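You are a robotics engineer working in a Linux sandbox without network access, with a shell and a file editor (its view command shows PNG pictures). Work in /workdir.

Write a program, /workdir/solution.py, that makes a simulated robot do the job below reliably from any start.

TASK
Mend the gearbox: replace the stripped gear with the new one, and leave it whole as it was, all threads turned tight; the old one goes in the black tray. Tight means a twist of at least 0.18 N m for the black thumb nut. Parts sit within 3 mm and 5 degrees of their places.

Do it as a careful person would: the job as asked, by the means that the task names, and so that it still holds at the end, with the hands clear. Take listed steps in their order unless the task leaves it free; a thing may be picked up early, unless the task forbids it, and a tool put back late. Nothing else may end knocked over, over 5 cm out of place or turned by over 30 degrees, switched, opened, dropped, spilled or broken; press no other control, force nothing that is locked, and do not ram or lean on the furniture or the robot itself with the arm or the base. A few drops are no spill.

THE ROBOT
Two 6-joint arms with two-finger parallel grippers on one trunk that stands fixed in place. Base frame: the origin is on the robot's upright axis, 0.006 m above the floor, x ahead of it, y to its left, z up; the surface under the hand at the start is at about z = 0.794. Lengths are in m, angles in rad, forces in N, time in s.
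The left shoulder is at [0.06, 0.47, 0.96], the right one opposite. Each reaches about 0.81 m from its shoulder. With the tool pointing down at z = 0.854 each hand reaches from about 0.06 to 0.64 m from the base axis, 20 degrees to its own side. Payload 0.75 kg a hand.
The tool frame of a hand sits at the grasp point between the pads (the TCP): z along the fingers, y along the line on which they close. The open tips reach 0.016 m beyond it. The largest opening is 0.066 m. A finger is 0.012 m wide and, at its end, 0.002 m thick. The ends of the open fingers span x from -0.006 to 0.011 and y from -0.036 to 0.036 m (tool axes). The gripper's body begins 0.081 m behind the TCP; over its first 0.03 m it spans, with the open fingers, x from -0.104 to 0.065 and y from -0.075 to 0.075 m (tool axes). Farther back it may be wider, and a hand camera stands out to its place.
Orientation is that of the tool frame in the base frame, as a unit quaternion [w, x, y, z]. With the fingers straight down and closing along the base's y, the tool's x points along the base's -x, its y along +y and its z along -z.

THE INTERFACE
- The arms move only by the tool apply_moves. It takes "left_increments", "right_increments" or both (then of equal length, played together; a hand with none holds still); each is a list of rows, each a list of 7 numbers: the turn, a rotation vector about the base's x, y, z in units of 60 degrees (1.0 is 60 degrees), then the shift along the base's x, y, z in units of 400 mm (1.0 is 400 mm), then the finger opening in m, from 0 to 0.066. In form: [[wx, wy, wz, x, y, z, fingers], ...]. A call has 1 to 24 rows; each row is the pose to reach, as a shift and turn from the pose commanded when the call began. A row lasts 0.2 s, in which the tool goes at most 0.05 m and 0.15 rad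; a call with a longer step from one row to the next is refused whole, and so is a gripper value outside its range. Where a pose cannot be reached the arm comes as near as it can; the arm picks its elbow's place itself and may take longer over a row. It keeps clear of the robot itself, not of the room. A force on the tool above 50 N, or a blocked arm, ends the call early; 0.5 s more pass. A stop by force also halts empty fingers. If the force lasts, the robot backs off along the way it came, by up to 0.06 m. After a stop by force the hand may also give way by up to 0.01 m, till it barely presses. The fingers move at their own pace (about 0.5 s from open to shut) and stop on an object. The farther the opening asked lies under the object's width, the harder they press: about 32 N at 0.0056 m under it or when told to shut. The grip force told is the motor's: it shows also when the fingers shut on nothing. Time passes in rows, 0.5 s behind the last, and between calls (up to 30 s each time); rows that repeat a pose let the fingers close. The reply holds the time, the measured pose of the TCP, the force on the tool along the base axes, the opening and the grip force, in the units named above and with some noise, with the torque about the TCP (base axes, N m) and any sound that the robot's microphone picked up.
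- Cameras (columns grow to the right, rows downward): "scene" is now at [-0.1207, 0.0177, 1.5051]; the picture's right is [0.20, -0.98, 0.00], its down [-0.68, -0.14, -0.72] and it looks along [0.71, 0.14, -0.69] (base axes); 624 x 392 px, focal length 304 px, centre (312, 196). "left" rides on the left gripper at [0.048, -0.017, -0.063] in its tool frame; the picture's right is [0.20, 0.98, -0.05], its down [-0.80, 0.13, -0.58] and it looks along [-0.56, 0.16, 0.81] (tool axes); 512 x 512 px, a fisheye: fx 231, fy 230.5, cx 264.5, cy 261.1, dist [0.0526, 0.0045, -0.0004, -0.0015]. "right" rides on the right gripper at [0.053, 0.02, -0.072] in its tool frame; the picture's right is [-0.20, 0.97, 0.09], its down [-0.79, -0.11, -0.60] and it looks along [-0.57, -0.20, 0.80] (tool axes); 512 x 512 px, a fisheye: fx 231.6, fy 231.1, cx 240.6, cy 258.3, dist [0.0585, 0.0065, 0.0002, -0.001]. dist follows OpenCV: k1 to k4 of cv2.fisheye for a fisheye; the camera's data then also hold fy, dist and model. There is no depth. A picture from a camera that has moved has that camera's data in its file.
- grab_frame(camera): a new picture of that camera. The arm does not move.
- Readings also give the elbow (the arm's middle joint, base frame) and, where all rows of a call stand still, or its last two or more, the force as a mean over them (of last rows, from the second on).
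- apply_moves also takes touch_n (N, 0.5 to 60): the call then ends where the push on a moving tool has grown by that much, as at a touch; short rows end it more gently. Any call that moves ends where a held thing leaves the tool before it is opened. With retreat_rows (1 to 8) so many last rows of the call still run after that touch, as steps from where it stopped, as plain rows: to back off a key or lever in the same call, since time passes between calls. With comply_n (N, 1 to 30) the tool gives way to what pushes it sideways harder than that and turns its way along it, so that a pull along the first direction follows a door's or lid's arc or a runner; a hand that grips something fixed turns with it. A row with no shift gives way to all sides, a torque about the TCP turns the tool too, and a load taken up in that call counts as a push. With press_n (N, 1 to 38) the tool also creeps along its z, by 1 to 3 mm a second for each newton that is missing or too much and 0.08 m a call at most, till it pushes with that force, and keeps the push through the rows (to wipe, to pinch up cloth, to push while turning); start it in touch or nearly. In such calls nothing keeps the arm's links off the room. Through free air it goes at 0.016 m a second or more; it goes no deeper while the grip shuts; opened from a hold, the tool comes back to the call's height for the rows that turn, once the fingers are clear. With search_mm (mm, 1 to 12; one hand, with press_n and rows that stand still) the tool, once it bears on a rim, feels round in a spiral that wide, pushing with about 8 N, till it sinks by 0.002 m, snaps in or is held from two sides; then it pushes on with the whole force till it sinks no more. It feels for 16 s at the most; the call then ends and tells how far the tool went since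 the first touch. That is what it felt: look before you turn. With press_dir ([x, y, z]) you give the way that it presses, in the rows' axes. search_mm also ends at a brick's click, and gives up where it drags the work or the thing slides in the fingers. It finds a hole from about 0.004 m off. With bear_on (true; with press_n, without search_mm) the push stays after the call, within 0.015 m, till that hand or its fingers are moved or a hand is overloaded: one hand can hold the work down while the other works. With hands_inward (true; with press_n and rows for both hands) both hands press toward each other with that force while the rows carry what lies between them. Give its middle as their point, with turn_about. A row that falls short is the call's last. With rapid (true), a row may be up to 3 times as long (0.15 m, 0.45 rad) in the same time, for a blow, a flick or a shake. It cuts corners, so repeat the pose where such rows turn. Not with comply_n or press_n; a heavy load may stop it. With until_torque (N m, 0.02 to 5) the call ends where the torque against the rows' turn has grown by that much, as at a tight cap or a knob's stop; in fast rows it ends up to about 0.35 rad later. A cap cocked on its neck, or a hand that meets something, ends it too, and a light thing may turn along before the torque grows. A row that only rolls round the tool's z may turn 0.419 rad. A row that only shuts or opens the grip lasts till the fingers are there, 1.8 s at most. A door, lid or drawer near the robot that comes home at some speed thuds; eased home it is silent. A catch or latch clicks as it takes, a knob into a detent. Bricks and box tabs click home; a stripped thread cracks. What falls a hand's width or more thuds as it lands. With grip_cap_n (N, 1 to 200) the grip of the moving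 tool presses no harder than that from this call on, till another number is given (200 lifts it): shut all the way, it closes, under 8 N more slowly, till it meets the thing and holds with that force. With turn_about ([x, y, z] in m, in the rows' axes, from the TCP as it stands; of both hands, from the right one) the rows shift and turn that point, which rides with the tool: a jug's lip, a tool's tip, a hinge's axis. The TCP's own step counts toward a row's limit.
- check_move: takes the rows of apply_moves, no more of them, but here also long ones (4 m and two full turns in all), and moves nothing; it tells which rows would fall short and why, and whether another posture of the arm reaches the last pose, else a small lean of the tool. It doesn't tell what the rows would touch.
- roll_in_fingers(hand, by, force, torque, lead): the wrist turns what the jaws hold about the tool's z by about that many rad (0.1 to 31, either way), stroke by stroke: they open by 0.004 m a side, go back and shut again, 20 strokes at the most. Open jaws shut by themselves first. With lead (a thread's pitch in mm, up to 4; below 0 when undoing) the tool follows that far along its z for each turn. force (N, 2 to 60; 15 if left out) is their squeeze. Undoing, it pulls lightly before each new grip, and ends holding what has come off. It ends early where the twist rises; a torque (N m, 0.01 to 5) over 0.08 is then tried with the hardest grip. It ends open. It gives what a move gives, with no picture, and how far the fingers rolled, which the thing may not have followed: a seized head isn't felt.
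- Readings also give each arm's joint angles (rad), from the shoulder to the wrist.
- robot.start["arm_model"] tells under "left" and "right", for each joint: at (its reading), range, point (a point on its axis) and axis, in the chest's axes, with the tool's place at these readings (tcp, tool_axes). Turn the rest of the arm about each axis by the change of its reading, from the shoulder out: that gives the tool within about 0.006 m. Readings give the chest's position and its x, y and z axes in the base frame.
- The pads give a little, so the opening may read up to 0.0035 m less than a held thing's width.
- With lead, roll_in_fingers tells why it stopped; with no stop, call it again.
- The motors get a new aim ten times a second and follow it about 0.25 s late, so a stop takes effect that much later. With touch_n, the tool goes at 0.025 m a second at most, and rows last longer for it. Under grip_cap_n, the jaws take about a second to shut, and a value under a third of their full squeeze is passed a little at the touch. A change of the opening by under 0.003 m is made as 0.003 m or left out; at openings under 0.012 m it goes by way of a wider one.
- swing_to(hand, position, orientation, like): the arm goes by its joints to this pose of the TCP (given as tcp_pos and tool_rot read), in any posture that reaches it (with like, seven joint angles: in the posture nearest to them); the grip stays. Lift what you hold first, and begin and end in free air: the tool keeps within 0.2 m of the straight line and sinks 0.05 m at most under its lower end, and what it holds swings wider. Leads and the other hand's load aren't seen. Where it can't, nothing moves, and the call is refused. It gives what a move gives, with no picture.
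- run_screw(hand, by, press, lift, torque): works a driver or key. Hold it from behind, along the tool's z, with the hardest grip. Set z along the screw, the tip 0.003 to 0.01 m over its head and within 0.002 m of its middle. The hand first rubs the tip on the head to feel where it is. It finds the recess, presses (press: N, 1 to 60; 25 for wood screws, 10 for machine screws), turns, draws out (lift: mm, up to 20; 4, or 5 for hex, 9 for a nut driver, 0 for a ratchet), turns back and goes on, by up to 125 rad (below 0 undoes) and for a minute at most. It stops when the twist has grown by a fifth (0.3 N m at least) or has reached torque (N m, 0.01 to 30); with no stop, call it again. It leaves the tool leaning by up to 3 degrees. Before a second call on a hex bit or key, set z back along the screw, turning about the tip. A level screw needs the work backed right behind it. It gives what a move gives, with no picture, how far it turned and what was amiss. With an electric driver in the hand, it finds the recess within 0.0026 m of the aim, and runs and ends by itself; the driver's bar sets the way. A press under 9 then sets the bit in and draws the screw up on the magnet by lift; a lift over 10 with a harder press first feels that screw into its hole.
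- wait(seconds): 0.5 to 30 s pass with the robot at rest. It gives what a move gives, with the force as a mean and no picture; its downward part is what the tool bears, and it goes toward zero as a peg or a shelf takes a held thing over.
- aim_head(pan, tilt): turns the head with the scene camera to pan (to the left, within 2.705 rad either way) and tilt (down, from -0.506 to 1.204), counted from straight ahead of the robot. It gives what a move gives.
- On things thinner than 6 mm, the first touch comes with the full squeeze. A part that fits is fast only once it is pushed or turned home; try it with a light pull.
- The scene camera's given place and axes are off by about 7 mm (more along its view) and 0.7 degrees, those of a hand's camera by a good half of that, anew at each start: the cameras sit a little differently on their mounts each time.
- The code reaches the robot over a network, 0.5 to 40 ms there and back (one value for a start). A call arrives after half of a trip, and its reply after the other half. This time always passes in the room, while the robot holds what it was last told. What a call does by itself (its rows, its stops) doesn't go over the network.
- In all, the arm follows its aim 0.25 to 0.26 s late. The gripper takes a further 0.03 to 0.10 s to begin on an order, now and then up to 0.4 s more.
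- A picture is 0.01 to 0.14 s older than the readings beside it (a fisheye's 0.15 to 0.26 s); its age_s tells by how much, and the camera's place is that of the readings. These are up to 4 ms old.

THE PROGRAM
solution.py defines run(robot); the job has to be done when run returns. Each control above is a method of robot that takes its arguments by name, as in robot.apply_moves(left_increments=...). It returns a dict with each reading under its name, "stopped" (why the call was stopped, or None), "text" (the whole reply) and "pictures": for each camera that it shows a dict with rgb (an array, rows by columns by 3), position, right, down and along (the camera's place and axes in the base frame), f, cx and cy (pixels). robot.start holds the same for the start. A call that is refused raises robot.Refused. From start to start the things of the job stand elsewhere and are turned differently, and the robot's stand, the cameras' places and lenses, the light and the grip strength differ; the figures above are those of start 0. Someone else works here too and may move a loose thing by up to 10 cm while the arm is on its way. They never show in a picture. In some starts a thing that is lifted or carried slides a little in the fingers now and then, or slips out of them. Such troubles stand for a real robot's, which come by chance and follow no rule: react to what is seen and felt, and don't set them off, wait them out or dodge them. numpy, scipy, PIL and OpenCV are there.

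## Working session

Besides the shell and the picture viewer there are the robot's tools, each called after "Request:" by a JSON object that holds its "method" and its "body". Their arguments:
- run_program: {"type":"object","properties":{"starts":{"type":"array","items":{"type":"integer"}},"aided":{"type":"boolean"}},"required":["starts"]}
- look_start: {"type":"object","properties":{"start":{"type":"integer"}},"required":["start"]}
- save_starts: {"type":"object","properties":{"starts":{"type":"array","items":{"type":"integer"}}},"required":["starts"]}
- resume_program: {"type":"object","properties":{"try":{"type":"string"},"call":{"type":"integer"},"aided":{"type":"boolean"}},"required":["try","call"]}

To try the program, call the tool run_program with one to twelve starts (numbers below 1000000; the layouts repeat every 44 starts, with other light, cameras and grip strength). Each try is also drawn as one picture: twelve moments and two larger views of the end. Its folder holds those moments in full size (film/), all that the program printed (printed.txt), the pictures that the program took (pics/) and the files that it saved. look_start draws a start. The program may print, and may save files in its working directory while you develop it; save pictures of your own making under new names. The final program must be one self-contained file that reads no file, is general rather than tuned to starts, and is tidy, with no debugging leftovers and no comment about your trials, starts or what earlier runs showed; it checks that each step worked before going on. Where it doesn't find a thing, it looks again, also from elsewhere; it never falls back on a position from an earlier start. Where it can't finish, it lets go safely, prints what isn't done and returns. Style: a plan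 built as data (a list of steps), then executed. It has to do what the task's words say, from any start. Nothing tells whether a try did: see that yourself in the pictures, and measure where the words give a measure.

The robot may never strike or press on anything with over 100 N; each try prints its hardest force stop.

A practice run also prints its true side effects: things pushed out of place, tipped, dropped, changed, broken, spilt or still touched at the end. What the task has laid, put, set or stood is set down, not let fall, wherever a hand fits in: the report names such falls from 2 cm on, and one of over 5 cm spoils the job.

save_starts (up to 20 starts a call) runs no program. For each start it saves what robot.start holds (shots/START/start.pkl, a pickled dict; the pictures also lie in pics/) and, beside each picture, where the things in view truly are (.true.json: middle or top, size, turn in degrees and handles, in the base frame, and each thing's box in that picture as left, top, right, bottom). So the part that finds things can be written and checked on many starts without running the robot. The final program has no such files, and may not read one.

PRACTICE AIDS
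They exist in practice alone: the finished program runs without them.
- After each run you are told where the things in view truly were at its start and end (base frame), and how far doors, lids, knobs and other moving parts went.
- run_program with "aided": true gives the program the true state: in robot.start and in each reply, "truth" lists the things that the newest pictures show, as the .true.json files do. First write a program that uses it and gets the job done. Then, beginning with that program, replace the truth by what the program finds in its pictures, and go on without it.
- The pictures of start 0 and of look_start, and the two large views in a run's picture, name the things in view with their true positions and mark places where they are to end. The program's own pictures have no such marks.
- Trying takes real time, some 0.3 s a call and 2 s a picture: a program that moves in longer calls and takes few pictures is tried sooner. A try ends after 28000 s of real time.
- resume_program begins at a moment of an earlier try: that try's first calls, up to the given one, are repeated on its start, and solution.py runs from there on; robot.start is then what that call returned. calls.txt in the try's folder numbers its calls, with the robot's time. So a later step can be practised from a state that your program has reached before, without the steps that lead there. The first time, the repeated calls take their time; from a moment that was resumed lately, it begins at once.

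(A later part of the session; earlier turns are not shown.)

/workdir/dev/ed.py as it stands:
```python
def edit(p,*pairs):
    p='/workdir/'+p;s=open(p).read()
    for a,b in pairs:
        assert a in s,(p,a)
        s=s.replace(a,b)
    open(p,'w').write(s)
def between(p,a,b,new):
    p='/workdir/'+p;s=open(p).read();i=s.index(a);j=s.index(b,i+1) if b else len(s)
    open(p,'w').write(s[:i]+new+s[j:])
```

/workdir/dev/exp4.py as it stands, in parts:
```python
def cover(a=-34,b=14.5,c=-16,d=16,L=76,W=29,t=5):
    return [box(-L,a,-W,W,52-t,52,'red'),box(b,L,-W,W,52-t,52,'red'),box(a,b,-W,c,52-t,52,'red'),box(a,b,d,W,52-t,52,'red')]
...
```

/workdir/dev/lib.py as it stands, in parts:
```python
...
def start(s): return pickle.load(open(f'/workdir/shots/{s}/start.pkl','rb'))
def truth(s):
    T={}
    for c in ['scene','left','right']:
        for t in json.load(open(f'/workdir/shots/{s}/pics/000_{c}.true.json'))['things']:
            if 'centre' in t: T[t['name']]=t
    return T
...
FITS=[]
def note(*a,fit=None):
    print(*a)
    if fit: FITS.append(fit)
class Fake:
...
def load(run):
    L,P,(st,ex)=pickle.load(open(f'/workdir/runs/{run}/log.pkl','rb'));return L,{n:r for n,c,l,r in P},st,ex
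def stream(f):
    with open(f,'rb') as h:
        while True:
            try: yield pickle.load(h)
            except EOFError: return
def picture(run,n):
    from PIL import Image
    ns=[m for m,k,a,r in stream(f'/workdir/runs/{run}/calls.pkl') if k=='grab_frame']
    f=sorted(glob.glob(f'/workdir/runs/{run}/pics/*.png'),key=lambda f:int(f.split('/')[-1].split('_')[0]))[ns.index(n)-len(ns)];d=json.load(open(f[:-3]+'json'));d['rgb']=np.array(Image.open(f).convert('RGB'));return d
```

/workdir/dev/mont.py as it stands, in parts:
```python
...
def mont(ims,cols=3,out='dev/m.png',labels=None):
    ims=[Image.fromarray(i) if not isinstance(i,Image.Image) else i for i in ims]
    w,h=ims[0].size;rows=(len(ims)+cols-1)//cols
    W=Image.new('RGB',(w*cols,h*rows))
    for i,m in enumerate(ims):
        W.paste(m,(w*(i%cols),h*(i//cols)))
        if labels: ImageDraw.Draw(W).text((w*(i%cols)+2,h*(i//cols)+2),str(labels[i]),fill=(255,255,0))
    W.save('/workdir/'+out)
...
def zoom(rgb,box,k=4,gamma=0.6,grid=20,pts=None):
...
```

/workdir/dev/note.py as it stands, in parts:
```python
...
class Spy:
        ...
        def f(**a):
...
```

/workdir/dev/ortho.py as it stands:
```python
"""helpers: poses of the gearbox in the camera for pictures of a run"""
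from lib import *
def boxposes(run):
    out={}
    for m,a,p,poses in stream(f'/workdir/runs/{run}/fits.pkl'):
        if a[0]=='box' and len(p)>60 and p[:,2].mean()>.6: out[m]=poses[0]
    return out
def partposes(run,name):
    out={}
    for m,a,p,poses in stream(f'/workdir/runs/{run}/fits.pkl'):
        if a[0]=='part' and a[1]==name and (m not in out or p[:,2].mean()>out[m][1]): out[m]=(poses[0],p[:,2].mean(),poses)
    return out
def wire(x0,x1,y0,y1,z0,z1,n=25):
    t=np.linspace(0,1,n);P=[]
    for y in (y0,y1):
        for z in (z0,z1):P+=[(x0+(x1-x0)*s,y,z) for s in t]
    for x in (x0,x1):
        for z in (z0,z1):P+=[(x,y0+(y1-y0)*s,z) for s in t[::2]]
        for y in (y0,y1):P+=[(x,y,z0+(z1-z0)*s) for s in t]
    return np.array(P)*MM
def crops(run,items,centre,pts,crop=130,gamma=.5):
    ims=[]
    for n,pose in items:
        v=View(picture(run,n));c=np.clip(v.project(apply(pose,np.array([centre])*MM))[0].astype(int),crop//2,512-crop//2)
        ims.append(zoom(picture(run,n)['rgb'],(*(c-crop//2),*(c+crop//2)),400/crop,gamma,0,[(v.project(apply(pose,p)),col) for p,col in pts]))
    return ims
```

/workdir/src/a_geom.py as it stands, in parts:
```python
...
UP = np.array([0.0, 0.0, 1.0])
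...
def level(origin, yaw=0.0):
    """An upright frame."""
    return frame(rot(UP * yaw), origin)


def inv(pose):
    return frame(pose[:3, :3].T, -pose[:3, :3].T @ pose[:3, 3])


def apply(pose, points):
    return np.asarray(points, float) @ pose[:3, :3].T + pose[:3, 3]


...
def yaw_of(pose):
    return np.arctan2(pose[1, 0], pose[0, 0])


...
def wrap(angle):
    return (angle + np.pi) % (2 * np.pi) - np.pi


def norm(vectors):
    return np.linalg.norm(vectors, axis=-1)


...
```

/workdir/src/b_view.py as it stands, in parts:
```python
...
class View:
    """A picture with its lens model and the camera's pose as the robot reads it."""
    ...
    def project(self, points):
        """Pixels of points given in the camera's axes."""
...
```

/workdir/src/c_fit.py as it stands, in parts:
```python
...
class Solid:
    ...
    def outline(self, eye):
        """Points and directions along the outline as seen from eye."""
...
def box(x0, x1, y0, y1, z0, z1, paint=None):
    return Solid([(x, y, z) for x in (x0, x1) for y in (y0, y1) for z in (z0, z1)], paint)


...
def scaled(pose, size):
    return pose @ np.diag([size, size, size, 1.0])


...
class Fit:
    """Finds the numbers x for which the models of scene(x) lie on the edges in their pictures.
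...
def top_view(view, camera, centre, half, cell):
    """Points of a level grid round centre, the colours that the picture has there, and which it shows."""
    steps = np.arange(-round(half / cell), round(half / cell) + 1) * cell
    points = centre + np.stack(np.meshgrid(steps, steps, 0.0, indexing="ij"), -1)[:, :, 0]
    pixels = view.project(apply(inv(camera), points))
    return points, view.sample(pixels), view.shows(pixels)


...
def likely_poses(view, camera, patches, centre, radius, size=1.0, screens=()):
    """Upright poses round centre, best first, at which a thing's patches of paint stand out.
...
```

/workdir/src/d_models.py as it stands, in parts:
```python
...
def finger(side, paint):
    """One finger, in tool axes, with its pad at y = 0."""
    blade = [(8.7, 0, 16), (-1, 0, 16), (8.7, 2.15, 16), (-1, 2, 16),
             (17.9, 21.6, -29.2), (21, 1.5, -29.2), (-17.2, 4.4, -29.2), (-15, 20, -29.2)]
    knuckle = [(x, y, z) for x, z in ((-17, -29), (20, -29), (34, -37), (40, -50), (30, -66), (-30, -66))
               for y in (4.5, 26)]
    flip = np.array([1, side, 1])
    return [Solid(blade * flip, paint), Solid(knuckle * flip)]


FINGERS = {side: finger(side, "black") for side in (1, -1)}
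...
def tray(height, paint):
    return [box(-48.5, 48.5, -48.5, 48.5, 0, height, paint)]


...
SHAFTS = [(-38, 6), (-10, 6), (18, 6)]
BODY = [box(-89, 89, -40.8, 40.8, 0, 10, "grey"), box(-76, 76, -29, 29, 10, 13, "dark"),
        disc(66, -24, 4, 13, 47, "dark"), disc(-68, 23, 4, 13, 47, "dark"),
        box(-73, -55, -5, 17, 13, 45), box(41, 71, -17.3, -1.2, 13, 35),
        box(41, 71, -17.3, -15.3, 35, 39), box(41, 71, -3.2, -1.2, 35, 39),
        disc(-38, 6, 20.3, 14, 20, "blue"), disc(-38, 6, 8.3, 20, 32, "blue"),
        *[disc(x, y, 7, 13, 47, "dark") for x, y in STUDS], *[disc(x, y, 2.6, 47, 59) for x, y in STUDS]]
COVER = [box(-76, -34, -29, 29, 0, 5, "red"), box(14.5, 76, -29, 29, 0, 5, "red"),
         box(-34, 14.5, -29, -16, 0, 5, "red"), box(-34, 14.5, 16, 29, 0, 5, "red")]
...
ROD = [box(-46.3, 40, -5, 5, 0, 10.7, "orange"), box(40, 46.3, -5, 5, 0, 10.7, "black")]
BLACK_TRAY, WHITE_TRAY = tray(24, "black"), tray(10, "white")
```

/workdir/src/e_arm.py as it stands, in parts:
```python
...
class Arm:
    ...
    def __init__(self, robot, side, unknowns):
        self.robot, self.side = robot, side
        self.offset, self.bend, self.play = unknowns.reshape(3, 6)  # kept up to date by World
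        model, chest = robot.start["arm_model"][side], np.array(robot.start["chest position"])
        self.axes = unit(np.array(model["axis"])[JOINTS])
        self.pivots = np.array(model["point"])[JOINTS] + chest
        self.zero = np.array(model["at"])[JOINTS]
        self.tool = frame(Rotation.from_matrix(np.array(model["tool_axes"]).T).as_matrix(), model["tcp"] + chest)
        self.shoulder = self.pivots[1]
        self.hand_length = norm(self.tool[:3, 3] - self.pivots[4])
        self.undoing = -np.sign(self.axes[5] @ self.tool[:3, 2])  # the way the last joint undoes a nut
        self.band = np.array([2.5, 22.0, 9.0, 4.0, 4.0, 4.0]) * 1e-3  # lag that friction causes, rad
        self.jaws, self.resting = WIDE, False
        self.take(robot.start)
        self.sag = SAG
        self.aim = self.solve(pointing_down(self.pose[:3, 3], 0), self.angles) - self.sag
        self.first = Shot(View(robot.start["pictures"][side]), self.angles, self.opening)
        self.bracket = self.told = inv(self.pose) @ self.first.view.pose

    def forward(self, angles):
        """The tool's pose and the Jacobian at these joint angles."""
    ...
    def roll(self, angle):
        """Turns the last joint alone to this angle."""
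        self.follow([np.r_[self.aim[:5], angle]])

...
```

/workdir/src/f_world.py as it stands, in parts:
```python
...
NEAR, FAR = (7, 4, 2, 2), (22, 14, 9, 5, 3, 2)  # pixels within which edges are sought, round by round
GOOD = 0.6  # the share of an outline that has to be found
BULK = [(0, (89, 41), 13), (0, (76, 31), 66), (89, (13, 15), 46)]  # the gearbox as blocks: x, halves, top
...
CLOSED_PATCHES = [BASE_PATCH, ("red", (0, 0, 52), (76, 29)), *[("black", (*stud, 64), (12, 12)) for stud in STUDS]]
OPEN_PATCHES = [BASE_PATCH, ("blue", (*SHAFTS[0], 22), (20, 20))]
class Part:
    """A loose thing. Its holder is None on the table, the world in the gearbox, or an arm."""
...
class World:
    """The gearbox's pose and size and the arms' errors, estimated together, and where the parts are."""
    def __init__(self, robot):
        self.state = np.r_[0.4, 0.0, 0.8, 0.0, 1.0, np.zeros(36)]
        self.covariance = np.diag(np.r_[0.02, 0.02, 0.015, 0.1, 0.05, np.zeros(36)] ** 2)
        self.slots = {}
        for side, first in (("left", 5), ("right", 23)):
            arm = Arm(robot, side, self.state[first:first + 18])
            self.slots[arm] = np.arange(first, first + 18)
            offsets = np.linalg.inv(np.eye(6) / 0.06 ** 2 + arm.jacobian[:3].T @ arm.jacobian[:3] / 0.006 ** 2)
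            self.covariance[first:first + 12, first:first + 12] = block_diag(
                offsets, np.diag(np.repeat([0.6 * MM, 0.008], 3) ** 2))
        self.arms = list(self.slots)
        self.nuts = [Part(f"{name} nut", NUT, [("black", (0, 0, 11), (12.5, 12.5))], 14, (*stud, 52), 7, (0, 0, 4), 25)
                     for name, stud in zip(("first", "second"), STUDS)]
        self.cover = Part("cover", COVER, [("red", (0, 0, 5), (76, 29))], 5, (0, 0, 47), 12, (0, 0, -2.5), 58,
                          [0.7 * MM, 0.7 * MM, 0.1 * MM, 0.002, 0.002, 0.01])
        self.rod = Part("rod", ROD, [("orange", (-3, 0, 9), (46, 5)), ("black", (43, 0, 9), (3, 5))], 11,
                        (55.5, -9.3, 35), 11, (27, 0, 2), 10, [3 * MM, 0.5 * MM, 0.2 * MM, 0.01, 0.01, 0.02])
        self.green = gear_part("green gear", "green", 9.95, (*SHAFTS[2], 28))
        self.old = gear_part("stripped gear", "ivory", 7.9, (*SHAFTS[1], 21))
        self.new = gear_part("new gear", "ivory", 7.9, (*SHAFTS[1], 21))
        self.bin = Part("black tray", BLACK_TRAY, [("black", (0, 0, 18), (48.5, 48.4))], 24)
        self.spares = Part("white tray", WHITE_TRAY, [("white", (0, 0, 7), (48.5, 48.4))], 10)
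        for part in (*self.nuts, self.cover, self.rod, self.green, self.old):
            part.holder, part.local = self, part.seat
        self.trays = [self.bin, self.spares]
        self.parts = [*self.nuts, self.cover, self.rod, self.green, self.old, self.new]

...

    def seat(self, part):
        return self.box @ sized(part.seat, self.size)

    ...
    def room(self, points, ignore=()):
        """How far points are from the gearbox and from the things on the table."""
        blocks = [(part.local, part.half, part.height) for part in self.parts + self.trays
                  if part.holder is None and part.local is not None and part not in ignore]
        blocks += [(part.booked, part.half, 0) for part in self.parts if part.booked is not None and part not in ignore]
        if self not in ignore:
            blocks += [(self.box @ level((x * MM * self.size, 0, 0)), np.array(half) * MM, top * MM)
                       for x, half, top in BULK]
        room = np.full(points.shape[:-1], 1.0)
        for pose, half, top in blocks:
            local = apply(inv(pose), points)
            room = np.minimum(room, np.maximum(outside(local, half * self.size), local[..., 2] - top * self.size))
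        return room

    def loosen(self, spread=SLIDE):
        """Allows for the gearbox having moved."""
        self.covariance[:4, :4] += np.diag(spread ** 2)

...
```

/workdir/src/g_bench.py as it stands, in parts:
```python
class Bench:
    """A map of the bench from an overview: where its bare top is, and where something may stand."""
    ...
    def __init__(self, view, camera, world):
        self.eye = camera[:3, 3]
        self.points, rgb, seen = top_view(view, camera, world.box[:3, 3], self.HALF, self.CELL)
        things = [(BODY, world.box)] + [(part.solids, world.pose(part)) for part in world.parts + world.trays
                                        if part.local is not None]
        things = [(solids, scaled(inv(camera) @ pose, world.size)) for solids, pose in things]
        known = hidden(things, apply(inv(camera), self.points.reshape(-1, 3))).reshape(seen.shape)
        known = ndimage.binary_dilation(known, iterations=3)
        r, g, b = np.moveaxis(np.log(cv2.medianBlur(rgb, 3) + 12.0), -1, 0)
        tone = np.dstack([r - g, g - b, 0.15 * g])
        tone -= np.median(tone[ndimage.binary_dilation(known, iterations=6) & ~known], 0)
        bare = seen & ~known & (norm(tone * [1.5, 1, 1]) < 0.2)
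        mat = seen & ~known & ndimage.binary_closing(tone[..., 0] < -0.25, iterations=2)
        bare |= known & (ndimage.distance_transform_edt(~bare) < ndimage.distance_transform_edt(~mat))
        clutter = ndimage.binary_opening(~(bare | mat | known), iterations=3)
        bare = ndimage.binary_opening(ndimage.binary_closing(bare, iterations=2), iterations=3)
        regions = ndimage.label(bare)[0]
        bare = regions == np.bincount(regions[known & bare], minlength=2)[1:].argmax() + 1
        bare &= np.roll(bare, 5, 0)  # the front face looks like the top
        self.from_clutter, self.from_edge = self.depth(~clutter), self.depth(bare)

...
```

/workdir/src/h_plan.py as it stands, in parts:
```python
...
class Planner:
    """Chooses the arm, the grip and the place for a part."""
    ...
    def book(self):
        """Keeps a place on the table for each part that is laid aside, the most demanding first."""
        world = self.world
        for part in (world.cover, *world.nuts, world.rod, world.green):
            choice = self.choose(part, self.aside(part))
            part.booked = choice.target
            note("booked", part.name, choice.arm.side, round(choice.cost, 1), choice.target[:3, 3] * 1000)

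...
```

View /workdir/dev/m.png

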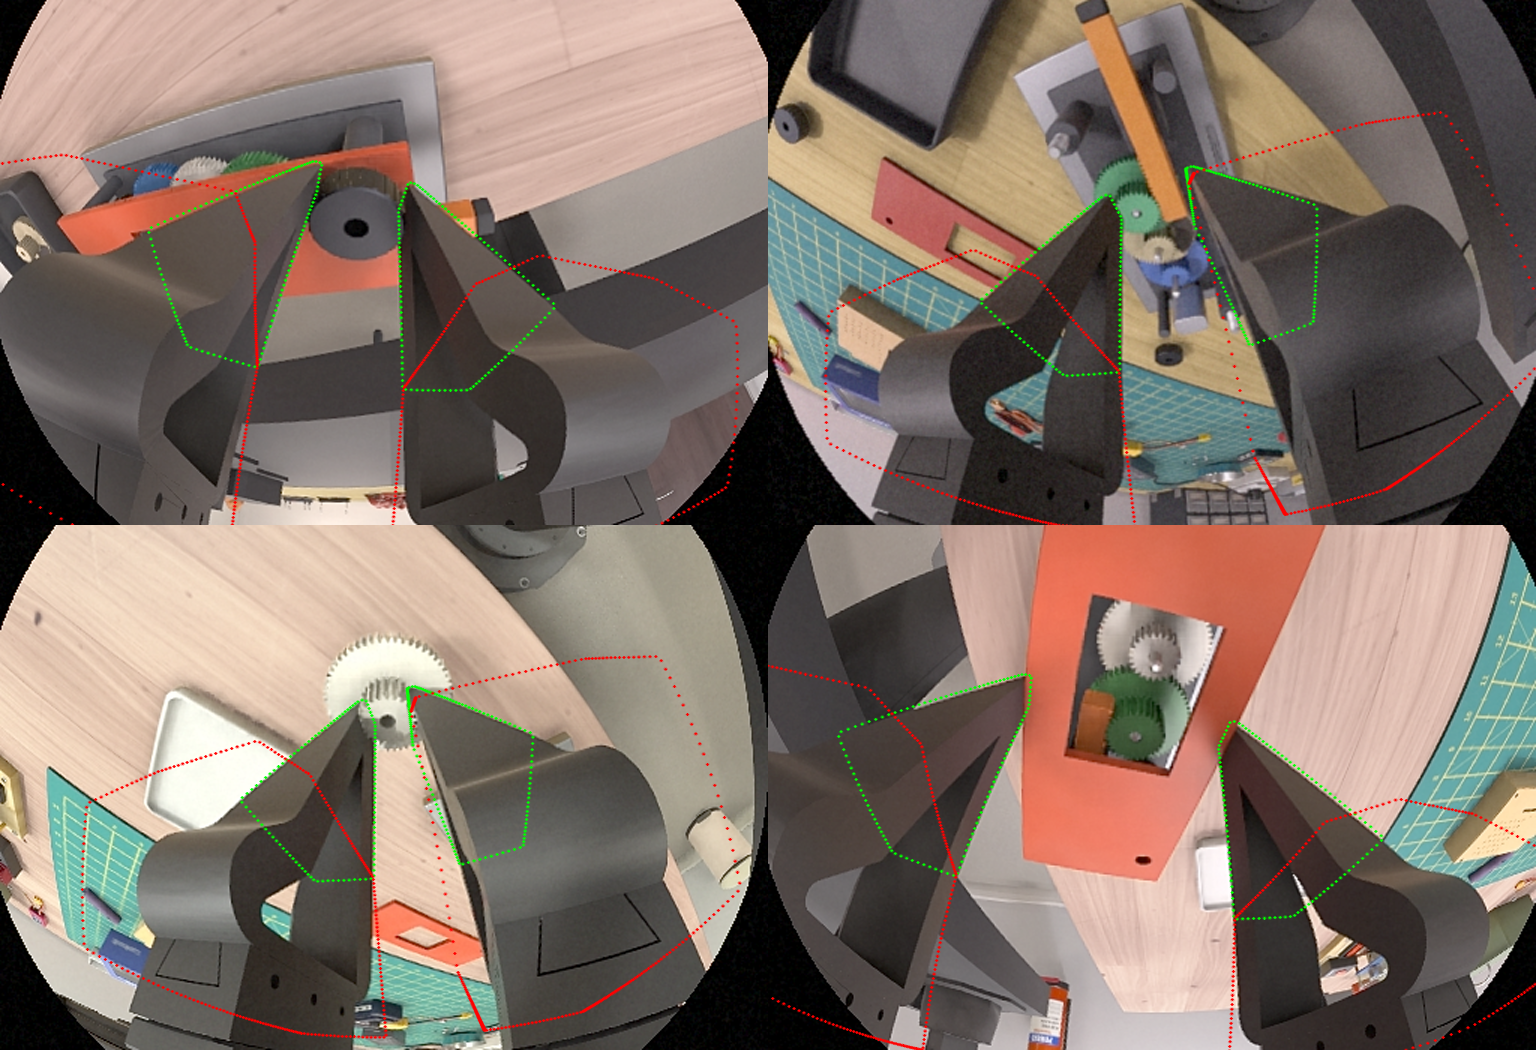

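```bash
cd /workdir/dev; cat > tmp.py <<'E'
from lib import *
R={}
for s in range(46):
    T=truth(s);g=T['gearbox']
    if s==0:print({k:T[k] for k in('red gearbox cover',)})
    if 'red gearbox cover' not in T:continue
    k=max(T['red gearbox cover']['size'])/.152
    for n in('gearbox','red gearbox cover','orange pusher rod','green gear','stripped gear','blue gear','new gear','black tray','white spares tray','black thumb nut'):
        if n in T:R.setdefault(n,[]).append(np.r_[(np.array(T[n]['foot_top_z'])-g['foot_top_z'][0]),T[n]['size']]/k*1e3)
    if s in(21,35):print(s,k)
for n,v in R.items():print(n,len(v),np.mean(v,0),np.std(v,0).round(1))
E
python3 tmp.py
```

```text
{'red gearbox cover': {'name': 'red gearbox cover', 'centre': [0.46, 0.079, 0.843], 'size': [0.151, 0.058, 0.005], 'yaw': -105.0, 'tilt': 0, 'foot_top_z': [0.841, 0.846], 'box': [350, 200, 459, 255]}}
21 0.9736842105263158
35 1.0460526315789473
gearbox 46 [  0.    59.44 179.98  84.06  59.53] [0.  0.4 0.5 0.4 0.3]
red gearbox cover 46 [ 46.97  52.07 152.    58.02   5.  ] [0.4 0.4 0.  0.3 0.3]
orange pusher rod 46 [34.96 45.95 92.99 10.01 10.99] [0.4 0.4 0.4 0.3 0.3]
stripped gear 46 [21.06 39.03 38.65 38.65 17.98] [0.4 0.4 0.3 0.3 0.3]
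blue gear 42 [13.92 31.96 38.64 38.64 17.97] [0.3 0.4 0.3 0.3 0.3]
new gear 46 [ 3.89 21.85 38.65 38.65 17.98] [0.3 0.4 0.3 0.3 0.3]
black tray 46 [-0.   23.59 96.89 96.89 23.02] [0.2 2.1 5.6 5.6 1.3]
white spares tray 46 [-0.04  9.61 96.19 96.19  9.61] [0.2 0.7 5.6 5.6 0.7]
black thumb nut 46 [52.65 66.62 24.94 24.94 13.98] [0.8 0.8 0.3 0.3 0.3]
green gear 41 [28.01 45.93 38.67 38.67 17.97] [0.4 0.4 0.3 0.3 0.3]
```

```bash
cd /workdir/dev
python3 - <<'E'
from ed import *
edit('src/d_models.py',('BODY = [box(-89, 89, -40.8, 40.8, 0, 10, "grey"), box(-76, 76, -29, 29, 10, 13, "dark"),',
 'BODY = [box(-89.5, 89.5, -41.5, 41.5, 9.29, 9.3, "grey"), box(-76.2, 76.2, -29.1, 29.1, 10.8, 13, "dark"),'),
('''((-17, -29), (20, -29), (34, -37), (40, -50), (30, -66), (-30, -66))
               for y in (4.5, 26)]''','''((-17, -29), (18, -29), (27, -37), (30, -44), (26, -66), (-30, -66))
               for y in (4.5, 25)]'''))
between('src/d_models.py','COVER = [','NUT = [','''COVER = [box(-76, -34, -29, 29, 2.2, 5, "red"), box(13.6, 76, -29, 29, 2.2, 5, "red"),
         box(-34, 13.6, -29, -15.8, 2.2, 5, "red"), box(-34, 13.6, 15.8, 29, 2.2, 5, "red")]
''')
E
cat > tmp.py <<'E'
from ortho import *
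print(np.percentile([truth(s)['black tray']['size'] for s in range(46)],[0,50,100],axis=0)*1e3,np.percentile([truth(s)['white spares tray']['size'] for s in range(46)],[0,50,100],axis=0)*1e3)
ims=[]
for run,n in(('019_start21',882),('016_start35',329)):
    F=[f for f in stream(f'/workdir/runs/{run}/fits.pkl') if f[0]==n][0];v=View(picture(run,n));pts=[]
    for side,pose in zip((1,-1),F[3][-2:]):
        for s,c in zip(FINGERS[side],((0,255,0),(255,0,0))):pts.append((v.project(apply(pose,s.outline(inv(pose)[:3,3])[0])),c))
    ims.append(zoom(picture(run,n)['rgb'],(0,100,512,450),1.1,.7,0,pts))
mont(ims,2)
E
python3 tmp.py
```

```text
[[ 93.  93.  22.]
 [ 97.  97.  23.]
 [100. 100.  24.]] [[ 92.  92.   9.]
 [ 96.  96.  10.]
 [100. 100.  10.]]
```

View /workdir/dev/m.png

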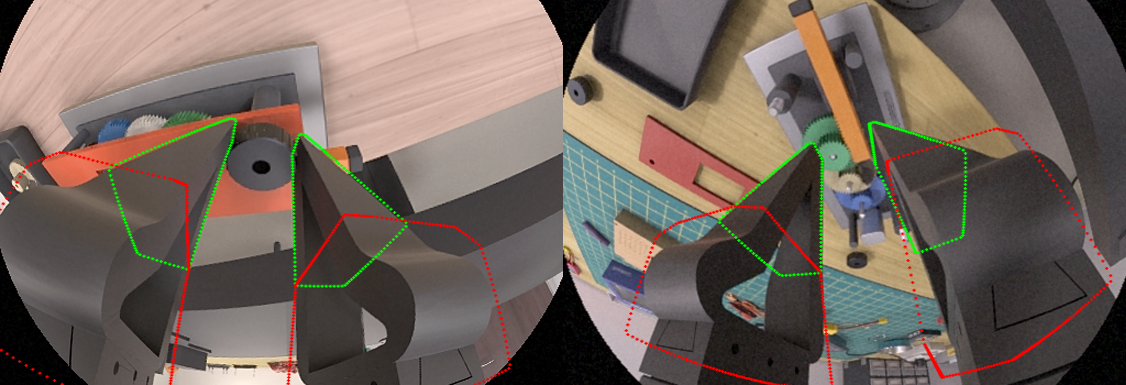

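```bash
cd /workdir/dev; cat > tmp.py <<'E'
from lib import *
for s in range(44):
    T=truth(s);w=World(Fake(start(s)));g=T['gearbox'];w.state[:5]=*g['centre'][:2],g['foot_top_z'][0],np.radians(g['yaw']),max(T['red gearbox cover']['size'])/.152
    st=np.arange(-.06,.061,.005);S=np.array([(x,y,0) for x in st for y in st])
    d=np.array([[norm(w.seat(n)[:3,3]+S+UP*(.02+.02+a.hand_length)-a.shoulder) for a in w.arms] for n in w.nuts]).min(1).max(0)
    d0=d[len(S)//2]
    if d0>.562:
        o=[]
        for lim in(.575,.565):
            i=np.where(d<lim,norm(S),9).argmin();o.append((S[i,:2]*1e3).round())
        print(s,round(d0,3),g['centre'][:2],g['yaw'],*o)
a=w.arms[0]
for e in(.035,.2,.35,.5):
    q=np.array([0,.5,e,0,1.5,0]);p=a.forward(q)[0];print(e,norm(p[:3,3]-a.hand_length*p[:3,2]-a.shoulder))
E
python3 tmp.py
```

```text
0 0.619 [0.46, 0.079] -105.0 [-30.  35.] [-40.  40.]
1 0.597 [0.405, 0.046] -90.0 [-20. -15.] [-15. -30.]
3 0.612 [0.476, 0.132] -62.0 [-30.  25.] [-35.  35.]
5 0.599 [0.495, 0.148] -107.0 [-15.  20.] [-25.  25.]
7 0.627 [0.459, 0.083] -75.0 [-35.  40.] [-45.  45.]
10 0.628 [0.431, -0.034] -148.0 [-40.  40.] [-50.  45.]
11 0.599 [0.425, 0.081] -99.0 [-15.  20.] [-25.  25.]
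12 0.645 [0.473, 0.083] -49.0 [-60.  40.] [-60.  55.]
15 0.58 [0.359, 0.032] -69.0 [-5. -5.] [-15. -10.]
16 0.602 [0.428, 0.103] -67.0 [-20.  20.] [-25.  30.]
19 0.577 [0.362, 0.044] -83.0 [-5. -0.] [-10. -10.]
20 0.576 [0.416, -0.011] -122.0 [-0.  5.] [-10.  10.]
22 0.63 [0.44, 0.049] -83.0 [-40. -40.] [-50. -45.]
23 0.584 [0.397, 0.023] -84.0 [-10.  -5.] [-15. -15.]
24 0.604 [0.428, 0.012] -74.0 [-25. -20.] [-30. -30.]
26 0.596 [0.401, 0.038] -82.0 [-15. -15.] [-20. -25.]
27 0.623 [0.419, 0.047] -48.0 [-35.  35.] [-45.  40.]
28 0.572 [0.38, 0.018] -79.0 [-0. -0.] [ -0. -10.]
29 0.573 [0.42, 0.119] -84.0 [-0. -0.] [-5. 10.]
30 0.598 [0.447, -0.014] -74.0 [-20. -15.] [-35. -15.]
33 0.583 [0.472, 0.184] -52.0 [-10.  -0.] [-20.   5.]
34 0.581 [0.38, -0.067] -106.0 [-5.  5.] [-10.  15.]
36 0.6 [0.371, 0.052] -74.0 [-10. -25.] [-20. -30.]
40 0.582 [0.45, 0.018] -120.0 [-5. -5.] [-25.  -5.]
41 0.585 [0.415, -0.051] -91.0 [-5. 10.] [-15.  15.]
42 0.568 [0.409, 0.119] -57.0 [-0. -0.] [-0.  5.]
43 0.597 [0.445, 0.12] -36.0 [-15.  20.] [-25.  25.]
0.035 0.6037762147898222
0.2 0.6057381734153049
0.35 0.6039463125902588
0.5 0.5987591706303191
```

```bash
cd /workdir/dev
python3 - <<'E'
from ed import *
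edit('src/f_world.py',
('''        for part in (*self.nuts, self.cover, self.rod, self.green, self.old):
''','''        self.case = Part("gearbox", BODY, CLOSED_PATCHES, 52, grip=(0, 0, 43), width=58)
        for part in (self.case, *self.nuts, self.cover, self.rod, self.green, self.old):
'''),
('''    def seat(self, part):
        return self.box''','''    def scale(self, part):
        return 1.0 if part in self.trays else self.size

    def seat(self, part):
        return self.box'''),
('''        blocks = [(part.local, part.half, part.height) for part''','''        blocks = [(part.local, part.half * self.scale(part) / self.size, part.height) for part'''),
('''    def loosen(self''','''    def suggest(self, view, part):
        """Poses, best first, at which an overview seems to show a part."""
        pieces = [(part.solids, np.eye(4))]
        if part is self.case:
            pieces += [(p.solids, p.local) for p in (self.cover, self.rod, *self.nuts) if p.holder is self]
        guesses = likely_poses(view, view.pose, self.patches(part), np.r_[WORK_MIDDLE, self.table], WORK_RADIUS,
                               self.scale(part))
        guesses = [guess for guess in guesses if self.vacant(part, guess)]
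        ranked = []
        for rank, guess in enumerate(guesses[:6]):
            for flip in (0, np.pi)[:len(pieces)]:
                def pose(x, origin=guess @ level((0, 0, 0), flip)):
                    return origin @ level((x[0], x[1], 0), x[2])

                def scene(x):
                    whole = scaled(inv(view.pose) @ pose(x), self.scale(part) + x[3])
                    return [(view, [(solids, whole @ local) for solids, local in pieces], len(pieces))]

                fit = Fit(scene, [0.01, 0.01, 0.15, 0.04], (5, 3, 2))
                note("suggest", part.name, rank, fit.count, fit.share, pose(fit.x)[:2, 3] * 1000)
                ranked.append((fit.share - 0.04 * rank, pose(fit.x)))
        return [pose for _, pose in sorted(ranked, key=lambda pair: -pair[0])]

    def patches(self, part):
        return OPEN_PATCHES if part is self.case and self.cover.holder is not self else part.patches

    def vacant(self, part, pose):
        """Whether no other thing that could be taken for this part is known to be at pose."""
        if part is self.case:
            return True
        if part in self.trays:
            return self.room(pose[:3, 3], (part, *self.parts)) > 0.03
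        twins = self.nuts if part in self.nuts else [self.old, self.new]
        return all(norm((self.pose(twin) - pose)[:2, 3]) > 0.02
                   for twin in twins if twin is not part and twin.local is not None)

    def loosen(self'''),
('''GOOD = 0.6 ''','''WORK_MIDDLE, WORK_RADIUS = (0.45, 0.0), 0.45  # the stretch of bench that the arms reach
GOOD = 0.6 '''))
edit('src/d_models.py',('box(-48.5, 48.5, -48.5, 48.5, 0, height, paint)','box(-48.2, 48.2, -48.2, 48.2, 0, height, paint)'),('tray(24, "black")','tray(23, "black")'))
edit('dev/lib.py',('''def note(*a,fit=None):
    print(*a)''','''QUIET=[1]
def note(*a,fit=None,truth=None):
    if not QUIET[0]: print(*a)'''))
E
cat > t4.py <<'E'
from lib import *
import time,os
def cases():
    for d in sorted(glob.glob('/workdir/runs/0*_start*')):
        run=d.split('/')[-1];s=int(run.split('start')[1])
        try:
            if run[:3]=='014':
                L,P,st,ex=load(run);yield run,s,[r for r in P.values() if 'scene' in r['pictures']][0]['pictures']['scene']
            elif run>'015' and os.path.exists(d+'/calls.pkl'):
                n,k,a,r=next(c for c in stream(d+'/calls.pkl') if c[1]=='grab_frame')
                if a['camera']=='scene' and n<12:yield run,s,picture(run,n)
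        except Exception as e:print(run,repr(e))
if __name__=='__main__':
  C=list({s:(r,s,p) for r,s,p in cases() if s<46}.values())+[('s',s,start(s)['pictures']['scene']) for s in range(46)];t0=time.time()
  for run,s,pic in C:
    T=truth(s);w=World(Fake(start(s)));v=View(pic);o=[];bad=0;off=0
    for p,n in((w.case,'gearbox'),(w.spares,'white spares tray'),(w.bin,'black tray')):
        G=w.suggest(v,p);e=[norm(g[:2,3]-T[n]['centre'][:2]-off) for g in G];i=int(np.argmin(e)) if e else -1
        if p is w.case:w.state[:4]=*G[0][:3,3],yaw_of(G[0]);off=G[0][:2,3]-T[n]['centre'][:2];dy=round(np.degrees(wrap(yaw_of(G[0])-np.radians(T[n]['yaw']))));o+=[dy];bad|=abs(dy)>6
        else:p.local=G[0]
        o+=[(i,round(e[0]*1e3))];bad|=e[0]>(.05 if p is w.case else .02)
    if bad:print(run,s,o)
  print(len(C),(time.time()-t0)/len(C))
E
python3 t4.py
```

```text
s 1 [0, (0, 21), (0, 3), (2, 341)]
s 2 [0, (0, 11), (1, 415), (0, 1)]
s 4 [-171, (1, 27), (1, 631), (0, 12)]
s 6 [19, (1, 15), (0, 24), (0, 173)]
s 7 [9, (1, 6), (0, 14), (0, 13)]
s 12 [10, (0, 42), (0, 19), (0, 17)]
s 15 [-162, (1, 28), (0, 21), (0, 15)]
s 16 [20, (0, 17), (0, 22), (0, 25)]
s 26 [-1, (0, 8), (0, 8), (2, 303)]
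s 33 [0, (1, 6), (0, 7), (3, 222)]
s 34 [-165, (0, 2), (0, 18), (0, 20)]
s 36 [-1, (1, 21), (1, 470), (3, 309)]
s 38 [17, (1, 28), (0, 20), (0, 16)]
s 41 [14, (0, 28), (0, 18), (0, 21)]
s 43 [10, (0, 18), (0, 20), (0, 13)]
s 45 [0, (1, 12), (0, 3), (2, 319)]
52 2.468420881491441
```

```bash
cd /workdir/dev; cat > t5.py <<'E'
from t4 import *
def bench_image(w,v,b,extra=()):
    pts,rgb,seen=top_view(v,v.pose,b.points[len(b.points)//2,len(b.points)//2],b.HALF,b.CELL/2);im=rgb.astype(np.uint8).copy()
    def px(P):return np.rint((P[...,:2]-pts[0,0,:2])/(b.CELL/2))[...,::-1].astype(np.int32)
    for g,c in((b.from_edge,(0,255,0)),(b.from_clutter,(255,0,0))):
        cv2.drawContours(im,cv2.findContours((cv2.resize(g,im.shape[:2])>0).astype(np.uint8),cv2.RETR_LIST,cv2.CHAIN_APPROX_NONE)[0],-1,c,1)
    for pose,h in [(p.booked,p.half*w.size) for p in w.parts if p.booked is not None]+list(extra):
        cv2.polylines(im,[px(apply(pose,[(h[0]*a,h[1]*c,0) for a,c in((1,1),(1,-1),(-1,-1),(-1,1))]))],True,(0,0,255),1)
    return im[170:470,35:565][::-1,::-1]
if __name__=='__main__':
  ims=[];C=[c for c in {s:(r,s,p) for r,s,p in cases()}.values() if len(sys.argv)<2 or str(c[1]) in sys.argv]
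  for run,s,pic in C:
    w=World(Fake(start(s%44)));v=View(pic)
    G=w.suggest(v,w.case);w.state[:4]=*G[0][:3,3],yaw_of(G[0])
    for p in w.trays:p.local=w.suggest(v,p)[0]
    b=Bench(v,v.pose,w);Planner(w,b).book();ims.append(bench_image(w,v,b))
  mont(ims,3,labels=[c[1] for c in C])
E
python3 t5.py && echo ok
```

```text
ok
```

View /workdir/dev/m.png

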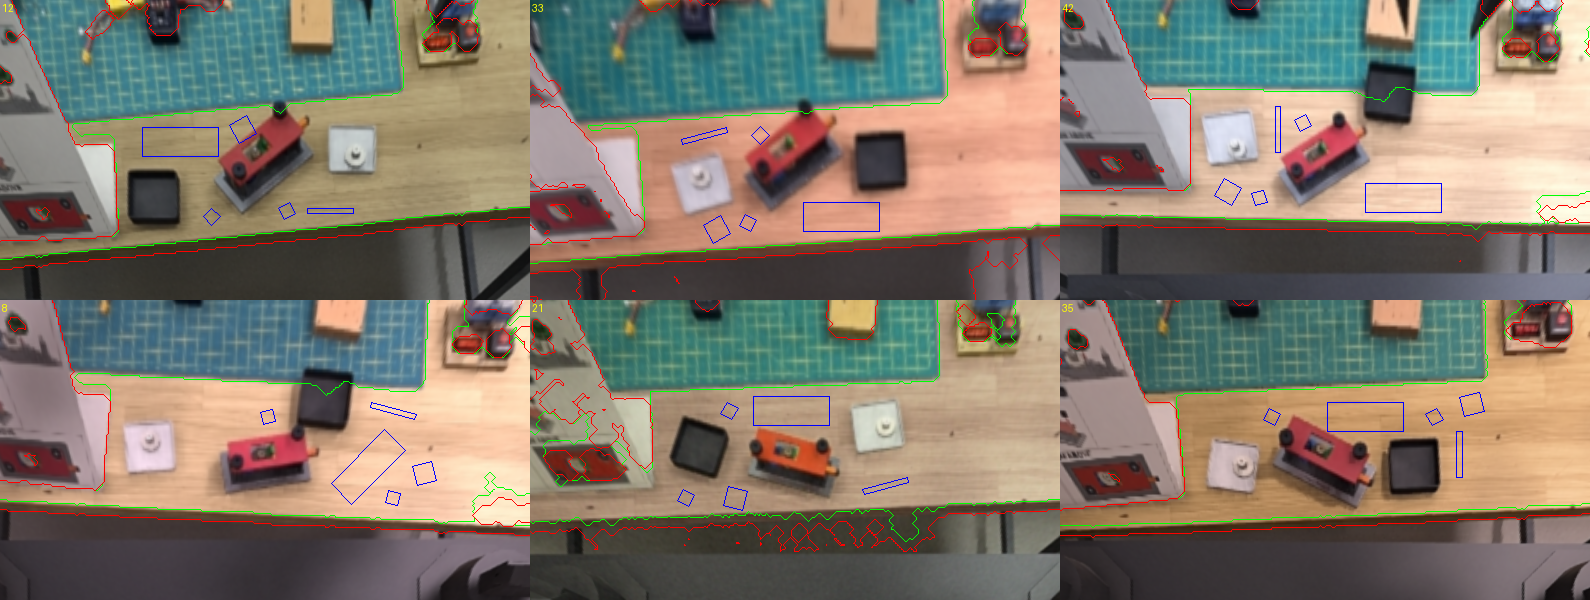

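```bash
cd /workdir/dev; python3 - <<'E'
from ed import *
between('src/g_bench.py','        tone = np.dstack','        bare |= known','''        tone = np.dstack([1.5 * (r - g), g - b, 0.3 * g])
        tone -= np.median(tone[ndimage.binary_dilation(known, iterations=6) & ~known], 0)
        even = norm(ndimage.morphological_gradient(cv2.GaussianBlur(tone, (0, 0), 0.8), (3, 3, 1))) < 0.05
        glare = seen & ~known & even & (tone[..., 2] > 0.02)
        bare = ndimage.binary_opening(seen & ~known & (norm(tone) < 0.18), iterations=2)
        bare |= ndimage.binary_propagation(bare & glare, mask=ndimage.binary_opening(glare, iterations=2))
        mat = tone[..., 0] < min(0.55 * np.percentile(tone[seen, 0], 8), -0.4)
        mat = seen & ~known & ndimage.binary_closing(mat, iterations=2)
''')
edit('src/g_bench.py',('''        clutter = ndimage.binary_opening(~(bare | mat | known), iterations=3)
''',''),('''        bare &= np.roll''','''        clutter = ndimage.binary_opening(~(bare | mat | known), iterations=3)
        bare &= np.roll'''),('np.roll(bare, 5, 0)','np.roll(bare, 4, 0)'))
edit('dev/t5.py',("  for run,s,pic in C:","  C+=[('s',int(a[1:]),start(int(a[1:]))['pictures']['scene']) for a in sys.argv[1:] if a[0]=='s']\n  for run,s,pic in C:"),("if len(sys.argv)<2 or","if 'all' in sys.argv or"))
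E
python3 t5.py all s24 s3 s9 s17 s28 s30 && echo ok
```

```text
ok
```

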